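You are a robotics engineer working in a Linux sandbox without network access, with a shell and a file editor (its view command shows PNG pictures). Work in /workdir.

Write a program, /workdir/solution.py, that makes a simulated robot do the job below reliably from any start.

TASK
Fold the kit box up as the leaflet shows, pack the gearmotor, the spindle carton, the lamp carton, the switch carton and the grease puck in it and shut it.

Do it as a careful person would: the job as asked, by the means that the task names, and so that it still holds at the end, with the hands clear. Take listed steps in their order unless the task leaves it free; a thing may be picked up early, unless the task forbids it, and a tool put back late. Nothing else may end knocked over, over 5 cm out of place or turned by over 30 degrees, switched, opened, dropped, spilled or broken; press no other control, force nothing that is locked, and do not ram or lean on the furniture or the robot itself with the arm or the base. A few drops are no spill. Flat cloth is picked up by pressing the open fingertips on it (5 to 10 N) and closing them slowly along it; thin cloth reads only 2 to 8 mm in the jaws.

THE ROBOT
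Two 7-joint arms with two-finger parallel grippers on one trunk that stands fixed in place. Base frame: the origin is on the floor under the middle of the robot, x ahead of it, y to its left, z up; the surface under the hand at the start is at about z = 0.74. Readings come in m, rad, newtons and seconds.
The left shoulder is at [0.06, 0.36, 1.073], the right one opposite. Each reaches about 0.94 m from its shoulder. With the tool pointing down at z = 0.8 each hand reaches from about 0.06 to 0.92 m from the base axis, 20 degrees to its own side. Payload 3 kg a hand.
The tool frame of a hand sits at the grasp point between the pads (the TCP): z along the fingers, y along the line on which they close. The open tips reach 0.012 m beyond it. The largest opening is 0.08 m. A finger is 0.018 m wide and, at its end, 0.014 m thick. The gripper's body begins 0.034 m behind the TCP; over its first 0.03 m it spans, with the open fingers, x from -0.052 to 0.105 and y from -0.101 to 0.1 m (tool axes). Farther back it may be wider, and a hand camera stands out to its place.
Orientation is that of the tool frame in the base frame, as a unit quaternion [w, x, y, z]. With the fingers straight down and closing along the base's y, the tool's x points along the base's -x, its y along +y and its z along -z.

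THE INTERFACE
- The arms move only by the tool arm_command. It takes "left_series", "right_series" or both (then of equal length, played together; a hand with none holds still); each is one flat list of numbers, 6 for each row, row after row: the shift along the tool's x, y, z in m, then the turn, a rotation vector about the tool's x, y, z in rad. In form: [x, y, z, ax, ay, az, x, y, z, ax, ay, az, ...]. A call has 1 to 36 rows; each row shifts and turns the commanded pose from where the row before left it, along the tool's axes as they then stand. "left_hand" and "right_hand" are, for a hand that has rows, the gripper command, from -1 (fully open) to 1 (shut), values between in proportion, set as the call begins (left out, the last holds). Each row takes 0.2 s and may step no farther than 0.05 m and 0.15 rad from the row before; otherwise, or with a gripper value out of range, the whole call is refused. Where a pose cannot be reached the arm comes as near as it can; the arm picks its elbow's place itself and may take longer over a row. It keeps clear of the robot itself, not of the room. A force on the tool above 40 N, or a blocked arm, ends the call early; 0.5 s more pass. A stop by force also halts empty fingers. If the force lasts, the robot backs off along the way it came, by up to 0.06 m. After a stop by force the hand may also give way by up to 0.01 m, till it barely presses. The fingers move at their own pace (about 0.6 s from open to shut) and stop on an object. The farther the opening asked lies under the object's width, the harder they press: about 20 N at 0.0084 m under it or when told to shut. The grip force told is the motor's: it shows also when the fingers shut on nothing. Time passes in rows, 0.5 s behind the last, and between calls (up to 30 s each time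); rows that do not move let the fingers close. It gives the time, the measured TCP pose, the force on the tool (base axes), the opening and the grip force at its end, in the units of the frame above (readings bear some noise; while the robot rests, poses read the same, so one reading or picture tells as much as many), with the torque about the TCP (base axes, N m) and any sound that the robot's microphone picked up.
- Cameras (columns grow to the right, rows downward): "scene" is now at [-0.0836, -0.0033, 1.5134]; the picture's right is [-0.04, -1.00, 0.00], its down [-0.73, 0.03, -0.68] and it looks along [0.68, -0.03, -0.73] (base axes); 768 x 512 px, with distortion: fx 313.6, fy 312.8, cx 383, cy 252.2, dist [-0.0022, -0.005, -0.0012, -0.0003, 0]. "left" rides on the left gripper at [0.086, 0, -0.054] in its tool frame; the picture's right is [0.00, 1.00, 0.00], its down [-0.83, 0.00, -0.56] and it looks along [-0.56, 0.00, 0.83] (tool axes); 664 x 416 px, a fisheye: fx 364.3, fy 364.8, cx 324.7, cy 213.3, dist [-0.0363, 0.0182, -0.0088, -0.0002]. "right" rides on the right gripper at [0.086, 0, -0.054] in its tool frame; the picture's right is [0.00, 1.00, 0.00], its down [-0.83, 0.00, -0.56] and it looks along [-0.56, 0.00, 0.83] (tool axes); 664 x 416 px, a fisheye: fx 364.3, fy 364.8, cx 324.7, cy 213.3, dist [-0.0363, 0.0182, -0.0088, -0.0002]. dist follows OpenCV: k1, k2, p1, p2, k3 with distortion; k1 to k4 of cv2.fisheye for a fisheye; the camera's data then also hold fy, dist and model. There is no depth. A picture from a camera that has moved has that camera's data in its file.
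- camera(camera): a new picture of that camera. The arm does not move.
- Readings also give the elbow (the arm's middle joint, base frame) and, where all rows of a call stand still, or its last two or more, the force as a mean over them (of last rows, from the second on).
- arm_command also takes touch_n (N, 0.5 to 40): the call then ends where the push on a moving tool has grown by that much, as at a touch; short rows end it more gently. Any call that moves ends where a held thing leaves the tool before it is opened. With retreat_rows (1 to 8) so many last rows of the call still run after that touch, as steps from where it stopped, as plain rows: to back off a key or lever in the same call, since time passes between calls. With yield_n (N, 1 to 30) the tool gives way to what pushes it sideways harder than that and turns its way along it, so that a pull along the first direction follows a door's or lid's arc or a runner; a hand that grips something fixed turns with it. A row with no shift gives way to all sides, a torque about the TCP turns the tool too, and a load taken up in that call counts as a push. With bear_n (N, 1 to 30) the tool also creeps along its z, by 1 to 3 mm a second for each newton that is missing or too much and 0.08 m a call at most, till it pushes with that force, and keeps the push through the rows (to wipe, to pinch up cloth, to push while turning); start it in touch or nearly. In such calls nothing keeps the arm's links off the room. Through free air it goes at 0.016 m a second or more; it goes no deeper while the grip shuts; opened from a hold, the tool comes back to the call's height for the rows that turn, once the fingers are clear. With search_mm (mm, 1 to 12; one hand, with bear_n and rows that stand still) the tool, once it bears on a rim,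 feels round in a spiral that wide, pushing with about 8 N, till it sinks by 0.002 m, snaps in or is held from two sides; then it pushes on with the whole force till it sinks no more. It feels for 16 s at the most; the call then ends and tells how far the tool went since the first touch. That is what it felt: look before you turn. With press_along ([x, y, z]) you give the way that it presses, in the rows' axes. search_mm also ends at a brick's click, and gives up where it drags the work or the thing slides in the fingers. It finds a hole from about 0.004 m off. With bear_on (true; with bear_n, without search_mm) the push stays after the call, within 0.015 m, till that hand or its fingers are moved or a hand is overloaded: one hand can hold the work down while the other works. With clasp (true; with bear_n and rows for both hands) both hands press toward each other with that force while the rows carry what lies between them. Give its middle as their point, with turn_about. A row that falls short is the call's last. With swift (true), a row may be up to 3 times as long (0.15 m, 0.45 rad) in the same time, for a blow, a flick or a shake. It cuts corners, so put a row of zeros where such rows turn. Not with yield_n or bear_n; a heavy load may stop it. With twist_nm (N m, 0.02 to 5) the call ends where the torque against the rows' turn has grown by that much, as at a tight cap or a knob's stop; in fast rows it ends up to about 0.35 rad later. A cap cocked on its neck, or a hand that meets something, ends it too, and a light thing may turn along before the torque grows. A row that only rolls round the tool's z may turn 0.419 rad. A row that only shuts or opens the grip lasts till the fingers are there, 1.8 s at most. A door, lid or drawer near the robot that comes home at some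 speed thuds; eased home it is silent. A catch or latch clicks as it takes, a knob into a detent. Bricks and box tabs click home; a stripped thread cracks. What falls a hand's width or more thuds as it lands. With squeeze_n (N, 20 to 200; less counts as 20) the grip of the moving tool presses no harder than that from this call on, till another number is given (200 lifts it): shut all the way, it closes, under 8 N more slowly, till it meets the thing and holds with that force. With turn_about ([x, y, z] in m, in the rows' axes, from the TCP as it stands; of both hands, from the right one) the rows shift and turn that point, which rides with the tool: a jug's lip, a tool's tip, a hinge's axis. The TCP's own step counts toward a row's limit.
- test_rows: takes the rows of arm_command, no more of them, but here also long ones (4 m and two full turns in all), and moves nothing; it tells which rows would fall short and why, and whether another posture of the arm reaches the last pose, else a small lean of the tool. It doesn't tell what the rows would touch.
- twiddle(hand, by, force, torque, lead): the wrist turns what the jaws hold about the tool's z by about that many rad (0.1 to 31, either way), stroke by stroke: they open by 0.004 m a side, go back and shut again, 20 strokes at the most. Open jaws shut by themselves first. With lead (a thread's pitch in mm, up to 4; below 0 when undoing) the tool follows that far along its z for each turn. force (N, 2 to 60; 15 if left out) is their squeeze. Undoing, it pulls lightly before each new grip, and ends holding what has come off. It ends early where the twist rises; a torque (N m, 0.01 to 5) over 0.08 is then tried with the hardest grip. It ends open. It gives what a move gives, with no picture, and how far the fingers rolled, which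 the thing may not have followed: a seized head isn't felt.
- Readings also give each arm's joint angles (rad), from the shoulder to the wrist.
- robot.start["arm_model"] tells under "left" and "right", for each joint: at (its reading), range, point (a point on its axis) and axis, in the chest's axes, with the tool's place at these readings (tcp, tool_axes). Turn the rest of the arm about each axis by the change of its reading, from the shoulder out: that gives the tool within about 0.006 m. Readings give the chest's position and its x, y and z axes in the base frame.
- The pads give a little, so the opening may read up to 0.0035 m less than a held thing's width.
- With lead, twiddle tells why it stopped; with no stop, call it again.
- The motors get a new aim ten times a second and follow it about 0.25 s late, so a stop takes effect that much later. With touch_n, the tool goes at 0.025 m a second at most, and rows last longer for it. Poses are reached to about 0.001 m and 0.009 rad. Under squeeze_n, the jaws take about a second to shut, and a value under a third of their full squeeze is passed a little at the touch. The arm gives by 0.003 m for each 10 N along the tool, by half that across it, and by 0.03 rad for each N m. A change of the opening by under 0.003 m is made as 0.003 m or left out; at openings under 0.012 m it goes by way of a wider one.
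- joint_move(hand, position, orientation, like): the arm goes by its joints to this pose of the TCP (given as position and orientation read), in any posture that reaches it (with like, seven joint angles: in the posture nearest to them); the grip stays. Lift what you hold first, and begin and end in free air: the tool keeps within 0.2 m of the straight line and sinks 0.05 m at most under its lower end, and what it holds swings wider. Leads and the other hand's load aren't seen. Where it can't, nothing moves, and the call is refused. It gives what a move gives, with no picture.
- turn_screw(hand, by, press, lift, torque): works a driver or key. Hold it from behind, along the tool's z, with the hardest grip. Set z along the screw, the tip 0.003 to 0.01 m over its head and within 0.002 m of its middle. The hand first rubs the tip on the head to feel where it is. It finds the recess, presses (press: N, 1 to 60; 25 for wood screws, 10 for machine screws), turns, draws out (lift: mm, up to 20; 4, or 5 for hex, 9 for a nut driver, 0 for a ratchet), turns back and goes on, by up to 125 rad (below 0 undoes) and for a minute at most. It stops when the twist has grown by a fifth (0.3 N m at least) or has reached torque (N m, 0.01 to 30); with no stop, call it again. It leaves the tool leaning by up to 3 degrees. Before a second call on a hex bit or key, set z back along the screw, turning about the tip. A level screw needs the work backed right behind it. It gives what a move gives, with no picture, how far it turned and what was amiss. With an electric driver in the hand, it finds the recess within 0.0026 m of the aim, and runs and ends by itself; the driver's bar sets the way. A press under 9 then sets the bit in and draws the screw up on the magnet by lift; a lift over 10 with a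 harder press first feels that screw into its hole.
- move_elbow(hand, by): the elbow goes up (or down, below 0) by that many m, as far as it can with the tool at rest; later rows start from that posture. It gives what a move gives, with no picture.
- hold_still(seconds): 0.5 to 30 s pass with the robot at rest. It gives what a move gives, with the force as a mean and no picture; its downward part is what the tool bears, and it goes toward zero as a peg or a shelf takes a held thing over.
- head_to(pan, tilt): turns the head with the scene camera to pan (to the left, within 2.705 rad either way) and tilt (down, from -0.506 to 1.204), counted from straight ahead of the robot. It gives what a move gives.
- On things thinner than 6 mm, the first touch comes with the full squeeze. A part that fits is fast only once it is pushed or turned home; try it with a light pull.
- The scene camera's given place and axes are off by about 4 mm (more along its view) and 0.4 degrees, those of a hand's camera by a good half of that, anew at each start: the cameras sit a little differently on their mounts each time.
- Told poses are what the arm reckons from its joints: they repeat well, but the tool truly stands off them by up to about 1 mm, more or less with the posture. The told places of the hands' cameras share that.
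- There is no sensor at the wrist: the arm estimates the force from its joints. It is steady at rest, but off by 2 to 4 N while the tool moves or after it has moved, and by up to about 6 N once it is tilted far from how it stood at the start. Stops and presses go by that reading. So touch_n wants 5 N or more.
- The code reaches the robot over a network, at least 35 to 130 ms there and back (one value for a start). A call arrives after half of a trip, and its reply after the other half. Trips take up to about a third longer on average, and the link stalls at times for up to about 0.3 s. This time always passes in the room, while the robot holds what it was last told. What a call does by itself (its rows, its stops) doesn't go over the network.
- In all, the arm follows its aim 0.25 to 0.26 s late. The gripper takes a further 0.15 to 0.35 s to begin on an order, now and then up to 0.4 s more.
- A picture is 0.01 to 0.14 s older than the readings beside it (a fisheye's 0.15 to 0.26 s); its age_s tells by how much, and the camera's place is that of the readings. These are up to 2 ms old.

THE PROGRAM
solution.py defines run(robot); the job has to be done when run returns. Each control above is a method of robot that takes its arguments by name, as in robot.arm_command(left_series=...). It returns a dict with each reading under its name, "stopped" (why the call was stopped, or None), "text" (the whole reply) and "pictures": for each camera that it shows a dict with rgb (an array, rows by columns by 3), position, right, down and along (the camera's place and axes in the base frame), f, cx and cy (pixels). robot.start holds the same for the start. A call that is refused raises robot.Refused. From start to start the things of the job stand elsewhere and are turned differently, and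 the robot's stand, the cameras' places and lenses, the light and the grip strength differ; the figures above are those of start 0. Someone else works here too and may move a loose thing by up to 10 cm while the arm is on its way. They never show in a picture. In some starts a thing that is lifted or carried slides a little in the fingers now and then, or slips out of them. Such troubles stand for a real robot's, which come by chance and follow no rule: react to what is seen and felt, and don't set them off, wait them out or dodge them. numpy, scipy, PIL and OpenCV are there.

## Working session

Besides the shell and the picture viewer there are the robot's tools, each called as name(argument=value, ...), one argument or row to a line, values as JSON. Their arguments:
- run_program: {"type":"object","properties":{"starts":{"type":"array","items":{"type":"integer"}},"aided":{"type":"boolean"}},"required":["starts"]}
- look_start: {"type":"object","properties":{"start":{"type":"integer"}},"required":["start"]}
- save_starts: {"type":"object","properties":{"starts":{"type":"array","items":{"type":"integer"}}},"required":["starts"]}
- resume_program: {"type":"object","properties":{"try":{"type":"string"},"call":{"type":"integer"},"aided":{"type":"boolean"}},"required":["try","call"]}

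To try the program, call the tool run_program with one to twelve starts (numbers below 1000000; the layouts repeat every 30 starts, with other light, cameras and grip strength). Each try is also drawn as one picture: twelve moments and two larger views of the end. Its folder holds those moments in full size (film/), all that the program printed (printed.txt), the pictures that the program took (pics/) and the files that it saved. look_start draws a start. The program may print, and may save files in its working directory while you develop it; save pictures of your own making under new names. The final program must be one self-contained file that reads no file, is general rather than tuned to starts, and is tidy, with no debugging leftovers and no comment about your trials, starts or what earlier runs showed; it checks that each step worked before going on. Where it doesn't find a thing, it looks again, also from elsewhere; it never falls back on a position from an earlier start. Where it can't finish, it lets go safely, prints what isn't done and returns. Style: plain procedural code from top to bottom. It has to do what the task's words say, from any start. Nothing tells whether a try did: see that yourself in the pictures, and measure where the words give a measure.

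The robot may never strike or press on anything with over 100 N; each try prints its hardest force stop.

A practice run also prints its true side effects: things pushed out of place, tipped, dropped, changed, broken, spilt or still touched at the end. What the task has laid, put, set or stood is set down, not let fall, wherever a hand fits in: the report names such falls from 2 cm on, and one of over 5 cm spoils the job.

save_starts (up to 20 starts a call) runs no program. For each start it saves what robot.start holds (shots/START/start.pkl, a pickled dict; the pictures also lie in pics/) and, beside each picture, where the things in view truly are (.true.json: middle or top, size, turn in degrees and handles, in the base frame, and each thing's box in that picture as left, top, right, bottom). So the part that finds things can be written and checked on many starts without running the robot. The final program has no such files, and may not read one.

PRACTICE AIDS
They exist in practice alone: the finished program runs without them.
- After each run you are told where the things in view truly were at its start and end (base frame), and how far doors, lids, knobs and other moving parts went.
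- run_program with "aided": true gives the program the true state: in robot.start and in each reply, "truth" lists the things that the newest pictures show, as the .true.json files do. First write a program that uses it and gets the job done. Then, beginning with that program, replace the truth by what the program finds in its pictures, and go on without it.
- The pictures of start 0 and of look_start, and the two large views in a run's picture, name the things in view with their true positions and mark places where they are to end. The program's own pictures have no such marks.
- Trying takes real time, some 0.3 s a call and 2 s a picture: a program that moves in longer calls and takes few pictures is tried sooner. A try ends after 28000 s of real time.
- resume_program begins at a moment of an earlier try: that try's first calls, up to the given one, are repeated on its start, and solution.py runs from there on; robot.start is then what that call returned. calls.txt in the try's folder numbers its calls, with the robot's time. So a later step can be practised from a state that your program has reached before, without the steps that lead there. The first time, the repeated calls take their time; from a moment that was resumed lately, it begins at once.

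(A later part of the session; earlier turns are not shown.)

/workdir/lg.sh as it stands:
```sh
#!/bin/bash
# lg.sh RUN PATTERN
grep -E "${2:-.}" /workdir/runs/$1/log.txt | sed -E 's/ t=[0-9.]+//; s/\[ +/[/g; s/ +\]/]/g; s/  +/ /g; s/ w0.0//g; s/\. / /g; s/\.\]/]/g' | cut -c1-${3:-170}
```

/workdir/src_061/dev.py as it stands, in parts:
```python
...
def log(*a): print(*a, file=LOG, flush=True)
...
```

run_program(
  starts=[77,82,83,84,87,88,89,61,76],
  aided=true,
)

```text
start 77: the program ran to its end; ended at 839 s after 404 calls; force stops 3, the hardest at 40 N; side effects: none; picture: runs/070_start77/film.png
truly, at the start (base frame, m): kit box middle [0.735, -0.054, 0.741], turned 2.0 degrees; gearmotor middle [0.567, 0.33, 0.756], turned 177.0 degrees; kit box inside top [0.735, -0.052, 0.743], turned 2.0 degrees; spindle carton middle [0.547, -0.19, 0.757], turned -165.0 degrees; lamp carton middle [0.637, -0.34, 0.756], turned 68.0 degrees; switch carton middle [0.789, -0.361, 0.751], turned 143.0 degrees; grease puck middle [0.537, 0.155, 0.755], turned -150.0 degrees; kit box left front ear middle [0.62, -0.186, 0.741], turned to -0.0 degrees (shut 90.0, open 0.0); kit box inner wall middle [0.742, -0.234, 0.741], turned to 0.0 degrees (shut 90.0, open 0.0); kit box left lid wing middle [0.614, 0.191, 0.741], turned to 0.0 degrees (shut 90.0, open 0.0); kit box wall top middle [0.741, -0.207, 0.741], turned to -0.0 degrees (shut 90.0, open 0.0); kit box front wall middle [0.74, -0.179, 0.741], turned to -0.0 degrees (shut 90.0, open 0.0); kit box left back ear middle [0.61, 0.067, 0.741], turned to 0.0 degrees (shut 90.0, open 0.0); kit box left side middle [0.615, -0.059, 0.741], turned to 0.0 degrees (shut 90.0, open 0.0); kit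 box lid middle [0.725, 0.192, 0.741], turned to 0.0 degrees (shut 90.0, open 0.0); kit box lid flap middle [0.721, 0.308, 0.741], turned to 0.0 degrees (shut 90.0, open 0.0)
truly, at the end (base frame, m): kit box middle [0.582, -0.11, 0.741], turned 0.0 degrees; kit box wall top middle [0.582, -0.209, 0.79], turned to 88.5 degrees (shut 90.0, open 0.0); kit box front wall middle [0.582, -0.212, 0.766], turned to 89.4 degrees (shut 90.0, open 0.0); kit box inner wall middle [0.582, -0.205, 0.766], turned to 90.7 degrees (shut 90.0, open 0.0); kit box lid flap middle [0.582, -0.201, 0.768], turned to 86.5 degrees (shut 90.0, open 0.0)
truly, parts that move: kit box left front ear turns from 90 (shut) to 0 (open) degrees: -0 at the start, -27.9 to 172 on the way, 89.6 at the end; kit box inner wall turns from 90 (shut) to 0 (open) degrees: 0 at the start, 0 to 109.2 on the way, 90.7 at the end; kit box left lid wing turns from 90 (shut) to 0 (open) degrees: 0 at the start, -0.7 to 169.7 on the way, 95 at the end; kit box wall top turns from 90 (shut) to 0 (open) degrees: -0 at the start, -0.1 to 96.4 on the way, 88.5 at the end; kit box front wall turns from 90 (shut) to 0 (open) degrees: -0 at the start, -0 to 90 on the way, 89.4 at the end; kit box left back ear turns from 90 (shut) to 0 (open) degrees: 0 at the start, -27.9 to 172 on the way, 89.4 at the end; kit box left side turns from 90 (shut) to 0 (open) degrees: 0 at the start, -1.7 to 146.7 on the way, 89.4 at the end; kit box lid turns from 90 (shut) to 0 (open) degrees: 0 at the start, -0.1 to 93.1 on the way, 93.1 at the end
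The box is folded, packed and shut.

start 82: the program ran to its end; ended at 756 s after 362 calls; force stops 0; side effects: none; picture: runs/070_start82/film.png
truly, at the start (base frame, m): kit box middle [0.662, -0.103, 0.741], turned 7.0 degrees; gearmotor middle [0.651, 0.501, 0.756], turned -75.0 degrees; kit box inside top [0.662, -0.101, 0.743], turned 7.0 degrees; spindle carton middle [0.478, -0.25, 0.757], turned 168.0 degrees; lamp carton middle [0.819, -0.354, 0.756], turned -165.0 degrees; switch carton middle [0.708, -0.413, 0.751], turned 73.0 degrees; grease puck middle [0.501, 0.292, 0.755], turned 6.0 degrees; kit box left front ear middle [0.558, -0.244, 0.741], turned to -0.0 degrees (shut 90.0, open 0.0); kit box left lid wing middle [0.521, 0.131, 0.741], turned to 0.0 degrees (shut 90.0, open 0.0); kit box lid middle [0.631, 0.142, 0.741], turned to 0.0 degrees (shut 90.0, open 0.0); kit box lid flap middle [0.617, 0.257, 0.741], turned to 0.0 degrees (shut 90.0, open 0.0); kit box left side middle [0.542, -0.118, 0.741], turned to 0.0 degrees (shut 90.0, open 0.0); kit box inner wall middle [0.684, -0.281, 0.741], turned to 0.0 degrees (shut 90.0, open 0.0); kit box wall top middle [0.681, -0.255, 0.741], turned to -0.0 degrees (shut 90.0, open 0.0); kit box back wall middle [0.646, 0.022, 0.741], turned to -0.0 degrees (shut 90.0, open 0.0); kit box front wall middle [0.678, -0.227, 0.741], turned to -0.0 degrees (shut 90.0, open 0.0)
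truly, at the end (base frame, m): kit box wall top middle [0.601, -0.21, 0.79], turned to 88.1 degrees (shut 90.0, open 0.0); kit box front wall middle [0.601, -0.213, 0.766], turned to 89.4 degrees (shut 90.0, open 0.0); kit box inner wall middle [0.6, -0.206, 0.766], turned to 91.0 degrees (shut 90.0, open 0.0); kit box lid flap middle [0.6, -0.201, 0.767], turned to 86.4 degrees (shut 90.0, open 0.0); kit box left side middle [0.502, -0.113, 0.766], turned to 89.6 degrees (shut 90.0, open 0.0)
truly, parts that move: kit box left front ear turns from 90 (shut) to 0 (open) degrees: -0 at the start, -18.7 to 171 on the way, 89.6 at the end; kit box left lid wing turns from 90 (shut) to 0 (open) degrees: 0 at the start, 0 to 168.9 on the way, 94.2 at the end; kit box lid turns from 90 (shut) to 0 (open) degrees: 0 at the start, 0 to 93.3 on the way, 93.3 at the end; kit box lid flap turns from 90 (shut) to 0 (open) degrees: 0 at the start, 0 to 120 on the way, 86.4 at the end; kit box left side turns from 90 (shut) to 0 (open) degrees: 0 at the start, 0 to 143 on the way, 89.6 at the end; kit box inner wall turns from 90 (shut) to 0 (open) degrees: 0 at the start, 0 to 109.9 on the way, 91 at the end; kit box wall top turns from 90 (shut) to 0 (open) degrees: -0 at the start, -0.1 to 97.3 on the way, 88.1 at the end; kit box back wall turns from 90 (shut) to 0 (open) degrees: -0 at the start, -0.2 to 90.5 on the way, 87.5 at the end
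The box is folded, packed and shut.

start 83: the program ran to its end; ended at 816 s after 410 calls; force stops 4, the hardest at 40 N; side effects: none; picture: runs/070_start83/film.png
truly, at the start (base frame, m): kit box middle [0.6, -0.057, 0.741], turned -9.0 degrees; gearmotor middle [0.423, 0.182, 0.756], turned 96.0 degrees; kit box inside top [0.6, -0.055, 0.743], turned -9.0 degrees; spindle carton middle [0.478, -0.347, 0.757], turned 82.0 degrees; lamp carton middle [0.595, -0.347, 0.756], turned 78.0 degrees; switch carton middle [0.559, -0.427, 0.751], turned -10.0 degrees; grease puck middle [0.724, 0.372, 0.755], turned -168.0 degrees; kit box back wall middle [0.621, 0.067, 0.741], turned to -0.0 degrees (shut 90.0, open 0.0); kit box lid middle [0.64, 0.186, 0.741], turned to 0.0 degrees (shut 90.0, open 0.0); kit box left back ear middle [0.502, 0.087, 0.741], turned to 0.0 degrees (shut 90.0, open 0.0); kit box left lid wing middle [0.532, 0.208, 0.741], turned to 0.0 degrees (shut 90.0, open 0.0); kit box right back ear middle [0.739, 0.047, 0.741], turned to 0.0 degrees (shut 90.0, open 0.0); kit box right lid wing middle [0.75, 0.171, 0.741], turned to 0.0 degrees (shut 90.0, open 0.0); kit box lid flap middle [0.659, 0.301, 0.741], turned to 0.0 degrees (shut 90.0, open 0.0); kit box left side middle [0.481, -0.037, 0.741], turned to 0.0 degrees (shut 90.0, open 0.0); kit box right side middle [0.719, -0.076, 0.741], turned to 0.0 degrees (shut 90.0, open 0.0)
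truly, at the end (base frame, m): kit box middle [0.569, -0.113, 0.741], turned 0.0 degrees; kit box wall top middle [0.568, -0.212, 0.79], turned to 87.8 degrees (shut 90.0, open 0.0); kit box front wall middle [0.568, -0.215, 0.766], turned to 89.4 degrees (shut 90.0, open 0.0); kit box inner wall middle [0.568, -0.208, 0.766], turned to 91.3 degrees (shut 90.0, open 0.0); kit box lid flap middle [0.568, -0.204, 0.766], turned to 86.1 degrees (shut 90.0, open 0.0); kit box left side middle [0.472, -0.113, 0.766], turned to 89.6 degrees (shut 90.0, open 0.0); kit box left lid wing middle [0.478, -0.109, 0.769], turned to 94.4 degrees (shut 90.0, open 0.0)
truly, parts that move: kit box back wall turns from 90 (shut) to 0 (open) degrees: -0 at the start, -0.1 to 90.6 on the way, 87.5 at the end; kit box lid turns from 90 (shut) to 0 (open) degrees: 0 at the start, -2 to 93.6 on the way, 93.6 at the end; kit box left back ear turns from 90 (shut) to 0 (open) degrees: 0 at the start, -27.9 to 172 on the way, 89.4 at the end; kit box left lid wing turns from 90 (shut) to 0 (open) degrees: 0 at the start, 0 to 170.9 on the way, 94.4 at the end; kit box right back ear turns from 90 (shut) to 0 (open) degrees: 0 at the start, -47.6 to 167.6 on the way, 89.5 at the end; kit box right lid wing turns from 90 (shut) to 0 (open) degrees: 0 at the start, 0 to 172 on the way, 96.8 at the end; kit box lid flap turns from 90 (shut) to 0 (open) degrees: 0 at the start, 0 to 121.1 on the way, 86.1 at the end; kit box left side turns from 90 (shut) to 0 (open) degrees: 0 at the start, -0.1 to 146.7 on the way, 89.6 at the end
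The box is folded, packed and shut.

start 84: the program ran to its end; ended at 807 s after 395 calls; force stops 3, the hardest at 40 N; side effects: kit grease was dropped, not set down; grease puck was let fall 10 cm into its place; picture: runs/070_start84/film.png
truly, at the start (base frame, m): kit box middle [0.528, -0.038, 0.741], turned 15.0 degrees; gearmotor middle [0.399, 0.391, 0.756], turned -67.0 degrees; kit box inside top [0.528, -0.036, 0.743], turned 15.0 degrees; spindle carton middle [0.581, -0.391, 0.757], turned 77.0 degrees; lamp carton middle [0.425, -0.29, 0.756], turned 136.0 degrees; switch carton middle [0.446, -0.423, 0.751], turned 41.0 degrees; grease puck middle [0.696, 0.256, 0.755], turned -133.0 degrees; kit box right lid wing middle [0.571, 0.232, 0.741], turned to 0.0 degrees (shut 90.0, open 0.0); kit box right back ear middle [0.612, 0.114, 0.741], turned to 0.0 degrees (shut 90.0, open 0.0); kit box lid middle [0.465, 0.2, 0.741], turned to 0.0 degrees (shut 90.0, open 0.0); kit box back wall middle [0.496, 0.084, 0.741], turned to -0.0 degrees (shut 90.0, open 0.0); kit box lid flap middle [0.435, 0.312, 0.741], turned to 0.0 degrees (shut 90.0, open 0.0); kit box left front ear middle [0.444, -0.192, 0.741], turned to -0.0 degrees (shut 90.0, open 0.0); kit box inner wall middle [0.574, -0.212, 0.741], turned to 0.0 degrees (shut 90.0, open 0.0); kit box wall top middle [0.567, -0.186, 0.741], turned to 0.0 degrees (shut 90.0, open 0.0); kit box left lid wing middle [0.357, 0.175, 0.741], turned to 0.0 degrees (shut 90.0, open 0.0)
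truly, at the end (base frame, m): kit box middle [0.565, -0.111, 0.741], turned -1.0 degrees; gearmotor middle [0.529, -0.067, 0.759], turned -91.0 degrees; kit box inside top [0.565, -0.109, 0.743], turned -1.0 degrees; spindle carton middle [0.603, -0.06, 0.76], turned 89.0 degrees; lamp carton middle [0.612, -0.152, 0.759], turned -91.0 degrees; switch carton middle [0.512, -0.152, 0.754], turned 0.0 degrees; grease puck middle [0.633, 0.111, 0.755], turned 45.0 degrees; kit box lid flap middle [0.569, 0.204, 0.872], turned to 63.3 degrees (shut 90.0, open 0.0); kit box wall top middle [0.564, -0.21, 0.79], turned to 88.8 degrees (shut 90.0, open 0.0); kit box front wall middle [0.564, -0.213, 0.766], turned to 89.4 degrees (shut 90.0, open 0.0); kit box inner wall middle [0.564, -0.206, 0.766], turned to 90.3 degrees (shut 90.0, open 0.0); kit box left lid wing middle [0.478, 0.114, 0.827], turned to 95.9 degrees (shut 90.0, open 0.0); kit box lid middle [0.568, 0.119, 0.808], turned to -0.9 degrees (shut 90.0, open 0.0); kit box left side middle [0.469, -0.11, 0.766], turned to 89.8 degrees (shut 90.0, open 0.0)
truly, parts that move: kit box right lid wing turns from 90 (shut) to 0 (open) degrees: 0 at the start, 0 to 172 on the way, 97.1 at the end; kit box right back ear turns from 90 (shut) to 0 (open) degrees: 0 at the start, -43.2 to 167.4 on the way, 85.3 at the end; kit box lid turns from 90 (shut) to 0 (open) degrees: 0 at the start, -1.8 to 3.2 on the way, -0.9 at the end; kit box back wall turns from 90 (shut) to 0 (open) degrees: -0 at the start, -0.3 to 90.6 on the way, 28.2 at the end; kit box lid flap turns from 90 (shut) to 0 (open) degrees: 0 at the start, 0 to 121 on the way, 63.3 at the end; kit box left front ear turns from 90 (shut) to 0 (open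) degrees: -0 at the start, -23.6 to 170.5 on the way, 89.6 at the end; kit box inner wall turns from 90 (shut) to 0 (open) degrees: 0 at the start, 0 to 109.5 on the way, 90.3 at the end; kit box wall top turns from 90 (shut) to 0 (open) degrees: 0 at the start, -0.1 to 97.2 on the way, 88.8 at the end
Stopped: the grease puck is not to be seen. Not done: packing the parts, shutting the box.

start 87: the program ran to its end; ended at 922 s after 444 calls; force stops 4, the hardest at 42 N; side effects: none; picture: runs/070_start87/film.png
truly, at the start (base frame, m): kit box middle [0.613, -0.106, 0.741], turned -4.0 degrees; gearmotor middle [0.456, 0.437, 0.756], turned 84.0 degrees; kit box inside top [0.613, -0.104, 0.743], turned -4.0 degrees; spindle carton middle [0.712, -0.495, 0.757], turned -154.0 degrees; lamp carton middle [0.426, -0.272, 0.756], turned 98.0 degrees; switch carton middle [0.585, -0.404, 0.751], turned 153.0 degrees; grease puck middle [0.456, 0.233, 0.755], turned -47.0 degrees; kit box left front ear middle [0.485, -0.225, 0.741], turned to -0.0 degrees (shut 90.0, open 0.0); kit box wall top middle [0.603, -0.259, 0.741], turned to 0.0 degrees (shut 90.0, open 0.0); kit box inner wall middle [0.601, -0.285, 0.741], turned to 0.0 degrees (shut 90.0, open 0.0); kit box front wall middle [0.605, -0.231, 0.741], turned to -0.0 degrees (shut 90.0, open 0.0); kit box left lid wing middle [0.519, 0.15, 0.741], turned to 0.0 degrees (shut 90.0, open 0.0); kit box left side middle [0.493, -0.098, 0.741], turned to 0.0 degrees (shut 90.0, open 0.0); kit box lid middle [0.629, 0.14, 0.741], turned to 0.0 degrees (shut 90.0, open 0.0); kit box left back ear middle [0.501, 0.027, 0.741], turned to 0.0 degrees (shut 90.0, open 0.0);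 kit box lid flap middle [0.637, 0.256, 0.741], turned to 0.0 degrees (shut 90.0, open 0.0)
truly, at the end (base frame, m): kit box middle [0.559, -0.108, 0.741], turned 0.0 degrees; kit box wall top middle [0.559, -0.206, 0.79], turned to 89.7 degrees (shut 90.0, open 0.0); kit box front wall middle [0.559, -0.209, 0.766], turned to 89.4 degrees (shut 90.0, open 0.0); kit box inner wall middle [0.559, -0.202, 0.766], turned to 89.5 degrees (shut 90.0, open 0.0); kit box lid flap middle [0.559, -0.198, 0.767], turned to 86.3 degrees (shut 90.0, open 0.0)
truly, parts that move: kit box left front ear turns from 90 (shut) to 0 (open) degrees: -0 at the start, -26.6 to 172 on the way, 89.6 at the end; kit box wall top turns from 90 (shut) to 0 (open) degrees: 0 at the start, -0.1 to 97.6 on the way, 89.7 at the end; kit box inner wall turns from 90 (shut) to 0 (open) degrees: 0 at the start, 0 to 109.3 on the way, 89.5 at the end; kit box front wall turns from 90 (shut) to 0 (open) degrees: -0 at the start, -0 to 90.6 on the way, 89.4 at the end; kit box left lid wing turns from 90 (shut) to 0 (open) degrees: 0 at the start, 0 to 171.6 on the way, 95.9 at the end; kit box left side turns from 90 (shut) to 0 (open) degrees: 0 at the start, 0 to 145.8 on the way, 89.8 at the end; kit box lid turns from 90 (shut) to 0 (open) degrees: 0 at the start, -2.7 to 93.3 on the way, 93.3 at the end; kit box left back ear turns from 90 (shut) to 0 (open) degrees: 0 at the start, -26.6 to 172 on the way, 89.4 at the end
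The box is folded, packed and shut.

start 88: the program ran to its end; ended at 837 s after 401 calls; force stops 1, the hardest at 40 N; side effects: none; picture: runs/070_start88/film.png
truly, at the start (base frame, m): kit box middle [0.58, 0.03, 0.741], turned 24.0 degrees; gearmotor middle [0.631, 0.572, 0.756], turned 158.0 degrees; kit box inside top [0.579, 0.032, 0.743], turned 24.0 degrees; spindle carton middle [0.601, -0.291, 0.757], turned -104.0 degrees; lamp carton middle [0.734, -0.274, 0.756], turned 124.0 degrees; switch carton middle [0.497, -0.436, 0.751], turned -33.0 degrees; grease puck middle [0.824, 0.378, 0.755], turned 159.0 degrees; kit box lid middle [0.48, 0.255, 0.741], turned to 0.0 degrees (shut 90.0, open 0.0); kit box left front ear middle [0.522, -0.135, 0.741], turned to -0.0 degrees (shut 90.0, open 0.0); kit box back wall middle [0.529, 0.145, 0.741], turned to -0.0 degrees (shut 90.0, open 0.0); kit box left lid wing middle [0.377, 0.213, 0.741], turned to 0.0 degrees (shut 90.0, open 0.0); kit box left back ear middle [0.419, 0.096, 0.741], turned to 0.0 degrees (shut 90.0, open 0.0); kit box right lid wing middle [0.58, 0.303, 0.741], turned to 0.0 degrees (shut 90.0, open 0.0); kit box lid flap middle [0.433, 0.361, 0.741], turned to 0.0 degrees (shut 90.0, open 0.0); kit box wall top middle [0.642, -0.11, 0.741], turned to -0.0 degrees (shut 90.0, open 0.0); kit box front wall middle [0.631, -0.085, 0.741], turned to -0.0 degrees (shut 90.0, open 0.0)
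truly, at the end (base frame, m): kit box middle [0.551, -0.11, 0.741], turned 0.0 degrees; kit box wall top middle [0.552, -0.209, 0.79], turned to 88.4 degrees (shut 90.0, open 0.0); kit box front wall middle [0.552, -0.212, 0.766], turned to 89.4 degrees (shut 90.0, open 0.0); kit box inner wall middle [0.552, -0.205, 0.766], turned to 90.8 degrees (shut 90.0, open 0.0); kit box left side middle [0.455, -0.111, 0.766], turned to 89.8 degrees (shut 90.0, open 0.0); kit box left lid wing middle [0.461, -0.107, 0.769], turned to 96.3 degrees (shut 90.0, open 0.0); kit box lid middle [0.551, -0.103, 0.788], turned to 93.6 degrees (shut 90.0, open 0.0)
truly, parts that move: kit box lid turns from 90 (shut) to 0 (open) degrees: 0 at the start, 0 to 93.6 on the way, 93.6 at the end; kit box left front ear turns from 90 (shut) to 0 (open) degrees: -0 at the start, -23.7 to 172 on the way, 89.6 at the end; kit box back wall turns from 90 (shut) to 0 (open) degrees: -0 at the start, -0.2 to 90.5 on the way, 87.5 at the end; kit box left lid wing turns from 90 (shut) to 0 (open) degrees: 0 at the start, 0 to 171.5 on the way, 96.3 at the end; kit box left back ear turns from 90 (shut) to 0 (open) degrees: 0 at the start, -23.7 to 171.9 on the way, 89.4 at the end; kit box right lid wing turns from 90 (shut) to 0 (open) degrees: 0 at the start, 0 to 172 on the way, 97 at the end; kit box lid flap turns from 90 (shut) to 0 (open) degrees: 0 at the start, 0 to 122.8 on the way, 86.1 at the end; kit box wall top turns from 90 (shut) to 0 (open) degrees: -0 at the start, -0 to 97.2 on the way, 88.4 at the end
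Stopped: the gearmotor lies outside the box. Not done: shutting the box.

start 89: the program ran to its end; ended at 411 s after 211 calls; force stops 2, the hardest at 40 N; side effects: none; picture: runs/070_start89/film.png
truly, at the start (base frame, m): kit box middle [0.512, -0.147, 0.741], turned -18.0 degrees; gearmotor middle [0.425, 0.279, 0.756], turned 83.0 degrees; kit box inside top [0.512, -0.146, 0.743], turned -18.0 degrees; spindle carton middle [0.555, -0.59, 0.757], turned 141.0 degrees; lamp carton middle [0.416, -0.402, 0.756], turned -89.0 degrees; switch carton middle [0.573, -0.462, 0.751], turned -117.0 degrees; grease puck middle [0.704, 0.255, 0.755], turned 72.0 degrees; kit box inner wall middle [0.456, -0.319, 0.741], turned to 0.0 degrees (shut 90.0, open 0.0); kit box wall top middle [0.464, -0.293, 0.741], turned to 0.0 degrees (shut 90.0, open 0.0); kit box front wall middle [0.473, -0.267, 0.741], turned to -0.0 degrees (shut 90.0, open 0.0); kit box right front ear middle [0.587, -0.306, 0.741], turned to -0.0 degrees (shut 90.0, open 0.0); kit box left back ear middle [0.436, 0.009, 0.741], turned to 0.0 degrees (shut 90.0, open 0.0); kit box left front ear middle [0.358, -0.231, 0.741], turned to -0.0 degrees (shut 90.0, open 0.0); kit box left lid wing middle [0.483, 0.124, 0.741], turned to 0.0 degrees (shut 90.0, open 0.0); kit box left side middle [0.397, -0.11, 0.741], turned to 0.0 degrees (shut 90.0, open 0.0); kit box back wall middle [0.551, -0.028, 0.741], turned to -0.0 degrees (shut 90.0, open 0.0)
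truly, at the end (base frame, m): kit box middle [0.577, -0.116, 0.741], turned -2.0 degrees; gearmotor middle [0.399, 0.431, 0.756], turned 86.0 degrees; kit box inside top [0.577, -0.115, 0.743], turned -2.0 degrees; spindle carton middle [0.555, -0.59, 0.757], turned 141.0 degrees; lamp carton middle [0.416, -0.402, 0.756], turned -89.0 degrees; switch carton middle [0.631, -0.509, 0.751], turned -117.0 degrees; grease puck middle [0.752, 0.335, 0.755], turned 72.0 degrees; kit box left front ear middle [0.502, -0.213, 0.77], turned to 87.0 degrees (shut 90.0, open 0.0); kit box inner wall middle [0.571, -0.296, 0.742], turned to 1.1 degrees (shut 90.0, open 0.0); kit box wall top middle [0.572, -0.269, 0.742], turned to 1.0 degrees (shut 90.0, open 0.0); kit box front wall middle [0.573, -0.242, 0.742], turned to 0.0 degrees (shut 90.0, open 0.0); kit box lid flap middle [0.59, 0.246, 0.742], turned to 0.0 degrees (shut 90.0, open 0.0); kit box right front ear middle [0.643, -0.218, 0.768], turned to 87.1 degrees (shut 90.0, open 0.0); kit box left side middle [0.477, -0.113, 0.765], turned to 81.5 degrees (shut 90.0, open 0.0); kit box left lid wing middle [0.475, 0.137, 0.742], turned to 0.1 degrees (shut 90.0, open 0.0)
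truly, parts that move: kit box inner wall turns from 90 (shut) to 0 (open) degrees: 0 at the start, 0 to 4.8 on the way, 1.1 at the end; kit box wall top turns from 90 (shut) to 0 (open) degrees: 0 at the start, -0.1 to 5.5 on the way, 1 at the end; kit box front wall turns from 90 (shut) to 0 (open) degrees: -0 at the start, -0 to 7.6 on the way, 0 at the end; kit box right front ear turns from 90 (shut) to 0 (open) degrees: -0 at the start, -36 to 170.3 on the way, 87.1 at the end; kit box left back ear turns from 90 (shut) to 0 (open) degrees: 0 at the start, -21.9 to 171.2 on the way, 86.9 at the end; kit box left front ear turns from 90 (shut) to 0 (open) degrees: -0 at the start, -21.9 to 171.7 on the way, 87 at the end; kit box left lid wing turns from 90 (shut) to 0 (open) degrees: 0 at the start, 0 to 0.1 on the way, 0.1 at the end; kit box left side turns from 90 (shut) to 0 (open) degrees: 0 at the start, 0 to 144.1 on the way, 81.5 at the end
Stopped: the inner wall's tabs did not click into their slots. Not done: folding the box, packing the parts, shutting the box.

start 61: the program ran to its end; ended at 930 s after 460 calls; force stops 0; side effects: none; picture: runs/070_start61/film.png
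truly, at the start (base frame, m): kit box middle [0.57, 0.065, 0.741], turned 155.0 degrees; gearmotor middle [0.682, 0.39, 0.756], turned 165.0 degrees; kit box inside top [0.57, 0.063, 0.743], turned 155.0 degrees; spindle carton middle [0.436, -0.456, 0.757], turned 104.0 degrees; lamp carton middle [0.637, -0.529, 0.756], turned -74.0 degrees; switch carton middle [0.665, -0.318, 0.751], turned -136.0 degrees; grease puck middle [0.468, 0.345, 0.755], turned 71.0 degrees; kit box right side middle [0.461, 0.115, 0.741], turned to 0.0 degrees (shut 90.0, open 0.0); kit box right front ear middle [0.514, 0.231, 0.741], turned to -0.0 degrees (shut 90.0, open 0.0); kit box lid flap middle [0.418, -0.264, 0.741], turned to 0.0 degrees (shut 90.0, open 0.0); kit box lid middle [0.467, -0.159, 0.741], turned to 0.0 degrees (shut 90.0, open 0.0); kit box front wall middle [0.623, 0.179, 0.741], turned to -0.0 degrees (shut 90.0, open 0.0); kit box left lid wing middle [0.566, -0.208, 0.741], turned to 0.0 degrees (shut 90.0, open 0.0); kit box wall top middle [0.634, 0.204, 0.741], turned to -0.0 degrees (shut 90.0, open 0.0); kit box inner wall middle [0.646, 0.228, 0.741], turned to 0.0 degrees (shut 90.0, open 0.0); kit box right lid wing middle [0.365, -0.115, 0.741], turned to 0.0 degrees (shut 90.0, open 0.0)
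truly, at the end (base frame, m): kit box wall top middle [0.544, 0.209, 0.79], turned to 88.8 degrees (shut 90.0, open 0.0); kit box front wall middle [0.544, 0.212, 0.766], turned to 89.4 degrees (shut 90.0, open 0.0); kit box inner wall middle [0.544, 0.205, 0.766], turned to 90.3 degrees (shut 90.0, open 0.0); kit box lid flap middle [0.544, 0.2, 0.766], turned to 86.1 degrees (shut 90.0, open 0.0); kit box lid middle [0.544, 0.103, 0.788], turned to 93.6 degrees (shut 90.0, open 0.0); kit box right side middle [0.448, 0.11, 0.766], turned to 89.7 degrees (shut 90.0, open 0.0); kit box right lid wing middle [0.454, 0.106, 0.769], turned to 95.8 degrees (shut 90.0, open 0.0)
truly, parts that move: kit box right side turns from 90 (shut) to 0 (open) degrees: 0 at the start, 0 to 146.8 on the way, 89.7 at the end; kit box right front ear turns from 90 (shut) to 0 (open) degrees: -0 at the start, -27.9 to 171.9 on the way, 89.6 at the end; kit box lid flap turns from 90 (shut) to 0 (open) degrees: 0 at the start, 0 to 123.5 on the way, 86.1 at the end; kit box lid turns from 90 (shut) to 0 (open) degrees: 0 at the start, 0 to 93.6 on the way, 93.6 at the end; kit box front wall turns from 90 (shut) to 0 (open) degrees: -0 at the start, -0 to 90.1 on the way, 89.4 at the end; kit box left lid wing turns from 90 (shut) to 0 (open) degrees: 0 at the start, 0 to 172 on the way, 96.9 at the end; kit box wall top turns from 90 (shut) to 0 (open) degrees: -0 at the start, -0.1 to 97.3 on the way, 88.8 at the end; kit box inner wall turns from 90 (shut) to 0 (open) degrees: 0 at the start, 0 to 109 on the way, 90.3 at the end
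The box is folded, packed and shut.

start 76: the program ran to its end; ended at 812 s after 408 calls; force stops 12, the hardest at 40 N; side effects: none; picture: runs/070_start76/film.png
truly, at the start (base frame, m): kit box middle [0.472, -0.198, 0.741], turned 13.0 degrees; gearmotor middle [0.663, 0.149, 0.756], turned 43.0 degrees; kit box inside top [0.471, -0.196, 0.743], turned 13.0 degrees; spindle carton middle [0.419, -0.515, 0.757], turned 141.0 degrees; lamp carton middle [0.357, -0.423, 0.756], turned 109.0 degrees; switch carton middle [0.6, -0.579, 0.751], turned 94.0 degrees; grease puck middle [0.652, 0.331, 0.755], turned -65.0 degrees; kit box inner wall middle [0.513, -0.373, 0.741], turned to 0.0 degrees (shut 90.0, open 0.0); kit box wall top middle [0.507, -0.347, 0.741], turned to -0.0 degrees (shut 90.0, open 0.0); kit box back wall middle [0.443, -0.076, 0.741], turned to -0.0 degrees (shut 90.0, open 0.0); kit box right back ear middle [0.56, -0.048, 0.741], turned to 0.0 degrees (shut 90.0, open 0.0); kit box front wall middle [0.501, -0.32, 0.741], turned to -0.0 degrees (shut 90.0, open 0.0); kit box lid middle [0.415, 0.042, 0.741], turned to -0.0 degrees (shut 90.0, open 0.0); kit box right lid wing middle [0.522, 0.07, 0.741], turned to 0.0 degrees (shut 90.0, open 0.0); kit box left front ear middle [0.384, -0.35, 0.741], turned to -0.0 degrees (shut 90.0, open 0.0); kit box right front ear middle [0.618, -0.294, 0.741], turned to -0.0 degrees (shut 90.0, open 0.0)
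truly, at the end (base frame, m): kit box wall top middle [0.444, -0.209, 0.79], turned to 86.0 degrees (shut 90.0, open 0.0); kit box front wall middle [0.444, -0.212, 0.766], turned to 89.4 degrees (shut 90.0, open 0.0); kit box inner wall middle [0.444, -0.205, 0.766], turned to 93.1 degrees (shut 90.0, open 0.0); kit box lid middle [0.442, -0.103, 0.787], turned to 93.7 degrees (shut 90.0, open 0.0); leaflet middle [0.768, -0.233, 0.873], turned -60.0 degrees
truly, parts that move: kit box inner wall turns from 90 (shut) to 0 (open) degrees: 0 at the start, 0 to 124.2 on the way, 93.1 at the end; kit box wall top turns from 90 (shut) to 0 (open) degrees: -0 at the start, -0 to 86.3 on the way, 86 at the end; kit box back wall turns from 90 (shut) to 0 (open) degrees: -0 at the start, -0.5 to 90.5 on the way, 87.5 at the end; kit box right back ear turns from 90 (shut) to 0 (open) degrees: 0 at the start, -50.2 to 167.9 on the way, 89.6 at the end; kit box front wall turns from 90 (shut) to 0 (open) degrees: -0 at the start, -0.4 to 90.6 on the way, 89.4 at the end; kit box lid turns from 90 (shut) to 0 (open) degrees: -0 at the start, -1.2 to 93.7 on the way, 93.7 at the end; kit box right lid wing turns from 90 (shut) to 0 (open) degrees: 0 at the start, 0 to 172 on the way, 96.9 at the end; kit box left front ear turns from 90 (shut) to 0 (open) degrees: -0 at the start, -28.1 to 171.7 on the way, 89.6 at the end
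The box is folded, packed and shut.
```

```bash
cd /workdir
./lg.sh 070_start84 '.' 170 | tail -32 | grep -v ' pic '; echo; ./lg.sh 070_start88 'PART gear' | tail -3; echo; ./lg.sh 070_start89 'raise_front|fw=|roll_front' 190 | grep -v ' pic '| sed -E 's/l:\[[^]]*\] F\[[^]]*\] //'
```

```text
[360] park:813 l:[-122.4 528.8 349.7] F[0 0 0] w79.9 
[361] pick_up:871 r:[-116.2 -312.7 94.4] F[-2 -2 0] w57.4 
PART switch right True miss 0.7 [445.3 -421.7 41] err [-0.7 1.3 0]
[363] pick_up:880 r:[-114.5 -310.9 64.9] F[-1 -2 0] w57.4 
[364] pick_up:881 r:[-114.3 -311.2 19.3] F[0 -1 0] w57.4 
[366] pick_up:882 r:[-114.4 -311.4 19.3] F[0 -1 0] w33.7 g11 
[367] carry:784 r:[-51.3 -40.7 95] F[0 -2 -1] w33.7 g11 
[368] set_down:902 r:[-50.8 -40.4 62.5] F[-1 1 -2] w33.7 g11 
[369] set_down:903 r:[-50.8 -40.2 22.4] F[1 -1 0] w33.7 g11 
[370] set_down:908 r:[-51.1 -40.3 22.1] F[1 0 -1] w41.8 
[371] set_down:911 r:[-51.6 -40.7 96.9] F[0 -1 0] w41.8 
PART switch right True miss 1.8 [514.2 -150.1 -0] err [2.2 1.9 -0]
[373] inspect:1355 l:[-6.2 340.2 235.4] F[-1 2 0] w79.9 r:[2.2 -168.6 235.6] F[1 0 -2] w41.8 
[374] inspect:1355 l:[-6.3 340.5 235.3] F[-1 2 0] w79.9 r:[2.2 -168.5 235.6] F[1 0 -2] w79.7 
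BOX q0.76 [563.2 -111.3 -0.8] err [-1.8 -0.3 0.2] 
[378] park:813 r:[-108.6 -310.3 349.9] F[0 -1 -1] w79.7 
[379] pick_up:871 l:[175.2 449.4 95.5] F[-1 2 1] w66.1 
PART grease left True miss 0.5 [747.3 334.9 -6.5] err [-1.7 0.9 0]
[381] pick_up:880 l:[176 448.3 65.1] F[0 0 0] w66.1 
[382] pick_up:881 l:[176.5 447.5 20.8] F[0 2 1] w66.1 
[384] pick_up:882 l:[176.5 447.6 20.7] F[0 2 1] w40.7 g20 
[385] carry:784 l:[167.6 325.8 130] F[-2 0 0] w34.7 STOP stopped in row 9 (left hand): the held thing left the tool; the commanded pose is now the measured o heard: thud
[386] set_down:908 l:[167.7 325.6 129.9] F[-1 0 0] w49.7 
[387] set_down:911 l:[167 325.5 204.1] F[-1 1 0] w49.7 
PART grease left False miss 2.8
[389] park:813 l:[-121.8 528.7 350.4] F[0 0 0] w79.7 
PART grease scene False miss 2.8
PART grease left False miss 2.8
PART grease right False miss 2.8
[393] withdraw:1504 l:[-121.5 528.5 350.5] F[0 0 0] w79.7 r:[-108.8 -310.5 349.9] F[1 -1 0] w79.7 
[394] withdraw:1505 l:[-121.4 529.2 350.6] F[0 1 0] w79.7 r:[-109.1 -310.5 350.3] F[0 -1 -1] w79.7 
[395] withdraw:1505 l:[-121.4 529.4 350.5] F[0 1 -1] w79.7 r:[-109.1 -310.6 350.2] F[0 -1 -1] w79.7 

PART gearmo scene False miss 2.8
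PART gearmo left False miss 2.8
PART gearmo right True miss 2.8 [376.9 -358.6 102] err [-137.1 -289.6 12] BIG

[167] raise_front_wall:1146 r:[3.7 -218 25.2] F[1 0 0] w20.2 
[168] raise_front_wall:1147 r:[3.2 -218 17.2] F[0 -1 4] w19.9 
[169] raise_front_wall:1148 r:[4.2 -210.8 17.3] F[1 -8 2] w20.2 
[170] raise_front_wall:1159 r:[-1.2 -210.9 27.3] F[2 -4 -1] w20.4 
[171] raise_front_wall:1161 r:[-1.3 -207.4 27.2] F[0 0 1] w20.2 
[172] raise_front_wall:1162 r:[0.5 -148.5 83.2] F[2 0 -1] w20.2 
[173] raise_front_wall:1163 r:[0.9 -214.9 45] F[1 1 -1] w20.2 
BOX q0.77 [575 -112 -2.2] err [-0 0 -0.2] fw=52/0
[181] roll_front_wall:1184 w79.9 r:[-0.2 -233.2 26.5] F[1 2 0] w44.0 
[182] roll_front_wall:1185 w79.9 
[183] roll_front_wall:1186 r:[-0.7 -137.3 96.3] F[2 -2 0] w44.0 
[184] roll_front_wall:1187 r:[-0.7 -101.3 50] F[1 0 0] w44.0 
[185] roll_front_wall:1188 r:[-0.5 -98.4 23.7] F[1 0 0] w44.0 
[186] roll_front_wall:1189 r:[-0.6 -92.4 23.3] F[2 -1 0] w26.0 
[206] roll_front_wall:1195 r:[-0.1 -105.1 23.1] F[1 0 0] w79.7 
```

View /workdir/runs/070_start84/film.png

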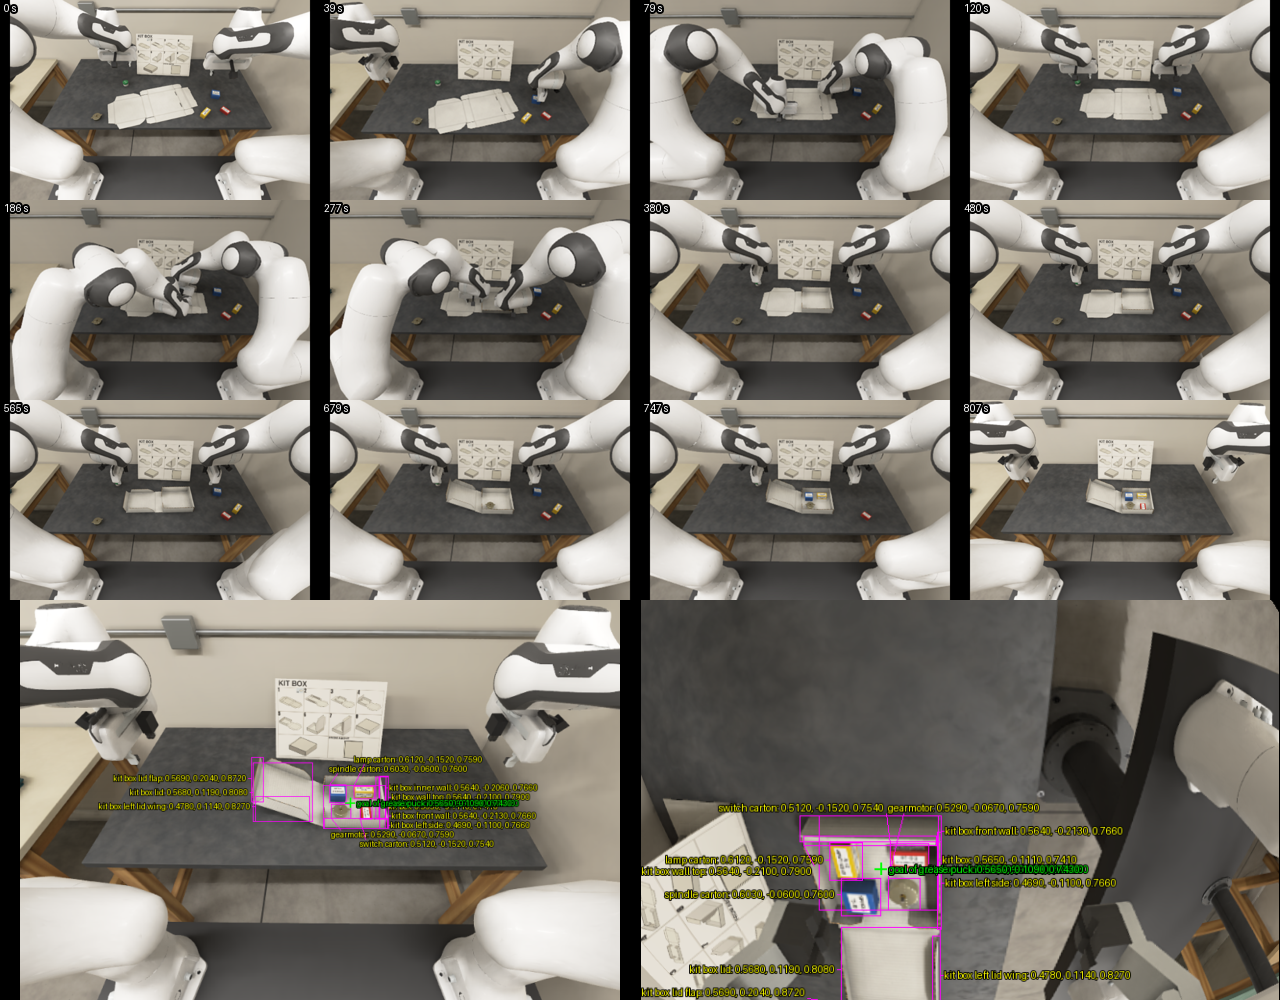

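```bash
cd /workdir && python3 - <<'E'
import glob,re,collections,numpy as np
S=collections.defaultdict(list)
for f in glob.glob('runs/06[1238]_*/log.txt')+glob.glob('runs/070_*/log.txt'):
    for l in open(f):
        m=re.match(r'PART (.{6}) (\w+) (\w+) miss ([\d.]+)',l)
        if m and m.group(3)=='True': S[m.group(1),'scene' if m.group(2)=='scene' else 'hand'].append(float(m.group(4)))
for k,v in sorted(S.items()): v=np.sort(v); print(k,len(v),np.percentile(v,[50,90]).round(1),v[-7:])
E
for r in 070_start89 068_start79 070_start77 070_start82 070_start83 070_start84 070_start87 070_start88 070_start61 070_start76; do echo -n "$r "; ./lg.sh $r 'raise_front_wall:11(47|48|59|61|62)' 190 | sed -E 's/l:\[[^]]*\] F\[[^]]*\] //; s/\[[0-9]+\] raise_front_wall:[0-9]+ r:\[[-0-9.]+ /[/; s/ w[0-9.]+//; s/STOP.*/STOP/' | tr -d '\n'; echo; done; ls runs/070_start84 | grep -v '^p[0-9]'; grep -l 'left the tool' runs/*/log.txt | xargs grep -H 'left the tool' | grep -v roll_front | cut -c1-110
```

```text
('gearmo', 'hand') 116 [0.4 1.8] [2.1 2.1 2.2 2.2 2.3 2.7 2.8]
('gearmo', 'scene') 43 [0.7 1.2] [1.1 1.2 1.2 1.3 1.3 1.4 1.4]
('grease', 'hand') 107 [0.5 0.8] [0.8 0.9 0.9 0.9 1.  1.  1.1]
('grease', 'scene') 33 [0.7 0.8] [0.7 0.7 0.8 0.8 0.8 0.8 0.9]
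('lamp c', 'hand') 116 [0.6 1. ] [1.3 1.4 1.4 1.4 1.4 1.5 1.5]
('lamp c', 'scene') 36 [1.  1.6] [1.5 1.5 1.5 1.6 1.7 1.7 1.9]
('spindl', 'hand') 136 [1.1 1.9] [2.  2.4 2.7 2.7 2.8 3.  3. ]
('spindl', 'scene') 34 [1.1 2.1] [1.9 1.9 1.9 2.2 2.4 3.5 3.7]
('switch', 'hand') 92 [0.9 1.6] [1.6 1.7 1.8 1.8 1.8 2.1 3.4]
('switch', 'scene') 34 [1.1 1.4] [1.3 1.3 1.4 1.4 1.4 1.4 3.7]
070_start89 [-218 17.2] F[0 -1 4] [-210.8 17.3] F[1 -8 2] [-210.9 27.3] F[2 -4 -1] [-207.4 27.2] F[0 0 1] [-148.5 83.2] F[2 0 -1] 
068_start79 [-219 17.8] F[-3 -1 7] [-210.9 18.1] F[2 -6 4] [-211.4 27.1] F[4 -5 0] [-207.6 27] F[0 0 -1] [-148.4 81.8] F[2 -1 0] [-217.3 17.8] F[-2 0 9] [-211.3 17.7] F[2 -10 6] [-210.8 27.6] F[5 -5 -1] [-210.2 26.9] F[1 -8 0] [-148.4 82.6] F[2 -3 0] 
070_start77 [-216.9 16.6] F[-2 0 5] [-211.6 16.8] F[-3 -13 6] [-210.7 28] F[1 -6 1] [-210.2 27.1] F[-4 -10 0] [-148.3 82.9] F[-1 -5 1] 
070_start82 [-216.9 17.1] F[-1 2 4] [-210.5 17] F[-1 -10 3] [-210.4 27.2] F[2 -6 0] [-209.9 26.4] F[-1 -7 1] [-147.7 82.8] F[2 -3 -2] 
070_start83 [-217.4 17.4] F[-3 0 8] [-210.8 17] F[-1 -11 6] [-210.7 27.1] F[1 -9 -1] [-210.1 26.5] F[-5 -9 -2] [-148.3 83.1] F[-1 -6 0] 
070_start84 [-217.4 17] F[-4 -3 7] [-211.9 17.3] F[-3 -13 6] [-211.7 28.1] F[3 -9 0] [-211.2 26.9] F[-2 -11 1] [-150.2 83.3] F[1 -5 3] 
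070_start87 [-218.1 17] F[-1 2 6] [-212.4 17.3] F[1 -13 5] [-212.4 27.7] F[5 -6 -2] [-211.8 27.3] F[-3 -8 2] [-150.2 83.8] F[2 -6 1] 
070_start88 [-216.7 17.1] F[-1 2 8] [-210.2 17.5] F[1 -10 6] [-209.8 27.5] F[3 -6 2] [-209.5 26.9] F[-2 -9 2] [-147.8 83.4] F[1 -4 0] 
070_start61 [-217.7 17.3] F[-1 -1 6] [-210.4 17.4] F[0 -9 6] [-210 27.9] F[5 -8 2] [-209.4 26.9] F[-1 -10 3] [-147.4 82.9] F[1 -2 -1] 
070_start76 [-218.5 18] F[-2 -2 8] [-210.3 17.9] F[1 -11 8] [-210.2 27] F[1 -8 -1] [-210.5 26.9] F[0 -11 0] [-148.6 83.1] F[0 -5 2] 
calls.txt
film
film.png
joints.txt
log.txt
pics
printed.txt
solution.py
runs/030_start4/log.txt:[55] pinch t=109.5 r: p=[-97.6 -85.4  39.1] e=[-1.1 -0.3  0.1] a=0.8 F=[1 2 0] w=10.2 
runs/051_start4/log.txt:[11] to box t=365.3 l: p=[-95.6 457.4 150.3] e=[-58.6 411.4  80.3] a=105.4 F=[ 0  0 -1
runs/055_start4/log.txt:[57] set_down:711  t=82 l:[-82.4 561.3  31.9] F[ 0  0 -2] w42.9 STOP stopped in row 4 
runs/056_start16/log.txt:[216] press_tabs_home:992  t=427 r:[ -0.3 -99.5  87.8] F[2 0 0] w29.8 STOP stopped in
runs/063_start71/log.txt:[45] carry:784  t=68 l:[ 27.2 515.6  32.5] F[ 0 -2 -2] w44.0 STOP stopped in row 5 (l
runs/068_start75/log.txt:[276] carry:784  t=575 r:[38.9 54.6 99.4] F[2 0 0] w50.4 STOP stopped in row 23 (righ
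runs/070_start84/log.txt:[385] carry:784  t=794 l:[167.6 325.8 130. ] F[-2  0  0] w34.7 STOP stopped in row 9 
runs/070_start89/log.txt:[41] carry:784  t=64 l:[-233.7  422.3   33.7] F[-1 -1  0] w41.2 STOP stopped in row 4
```

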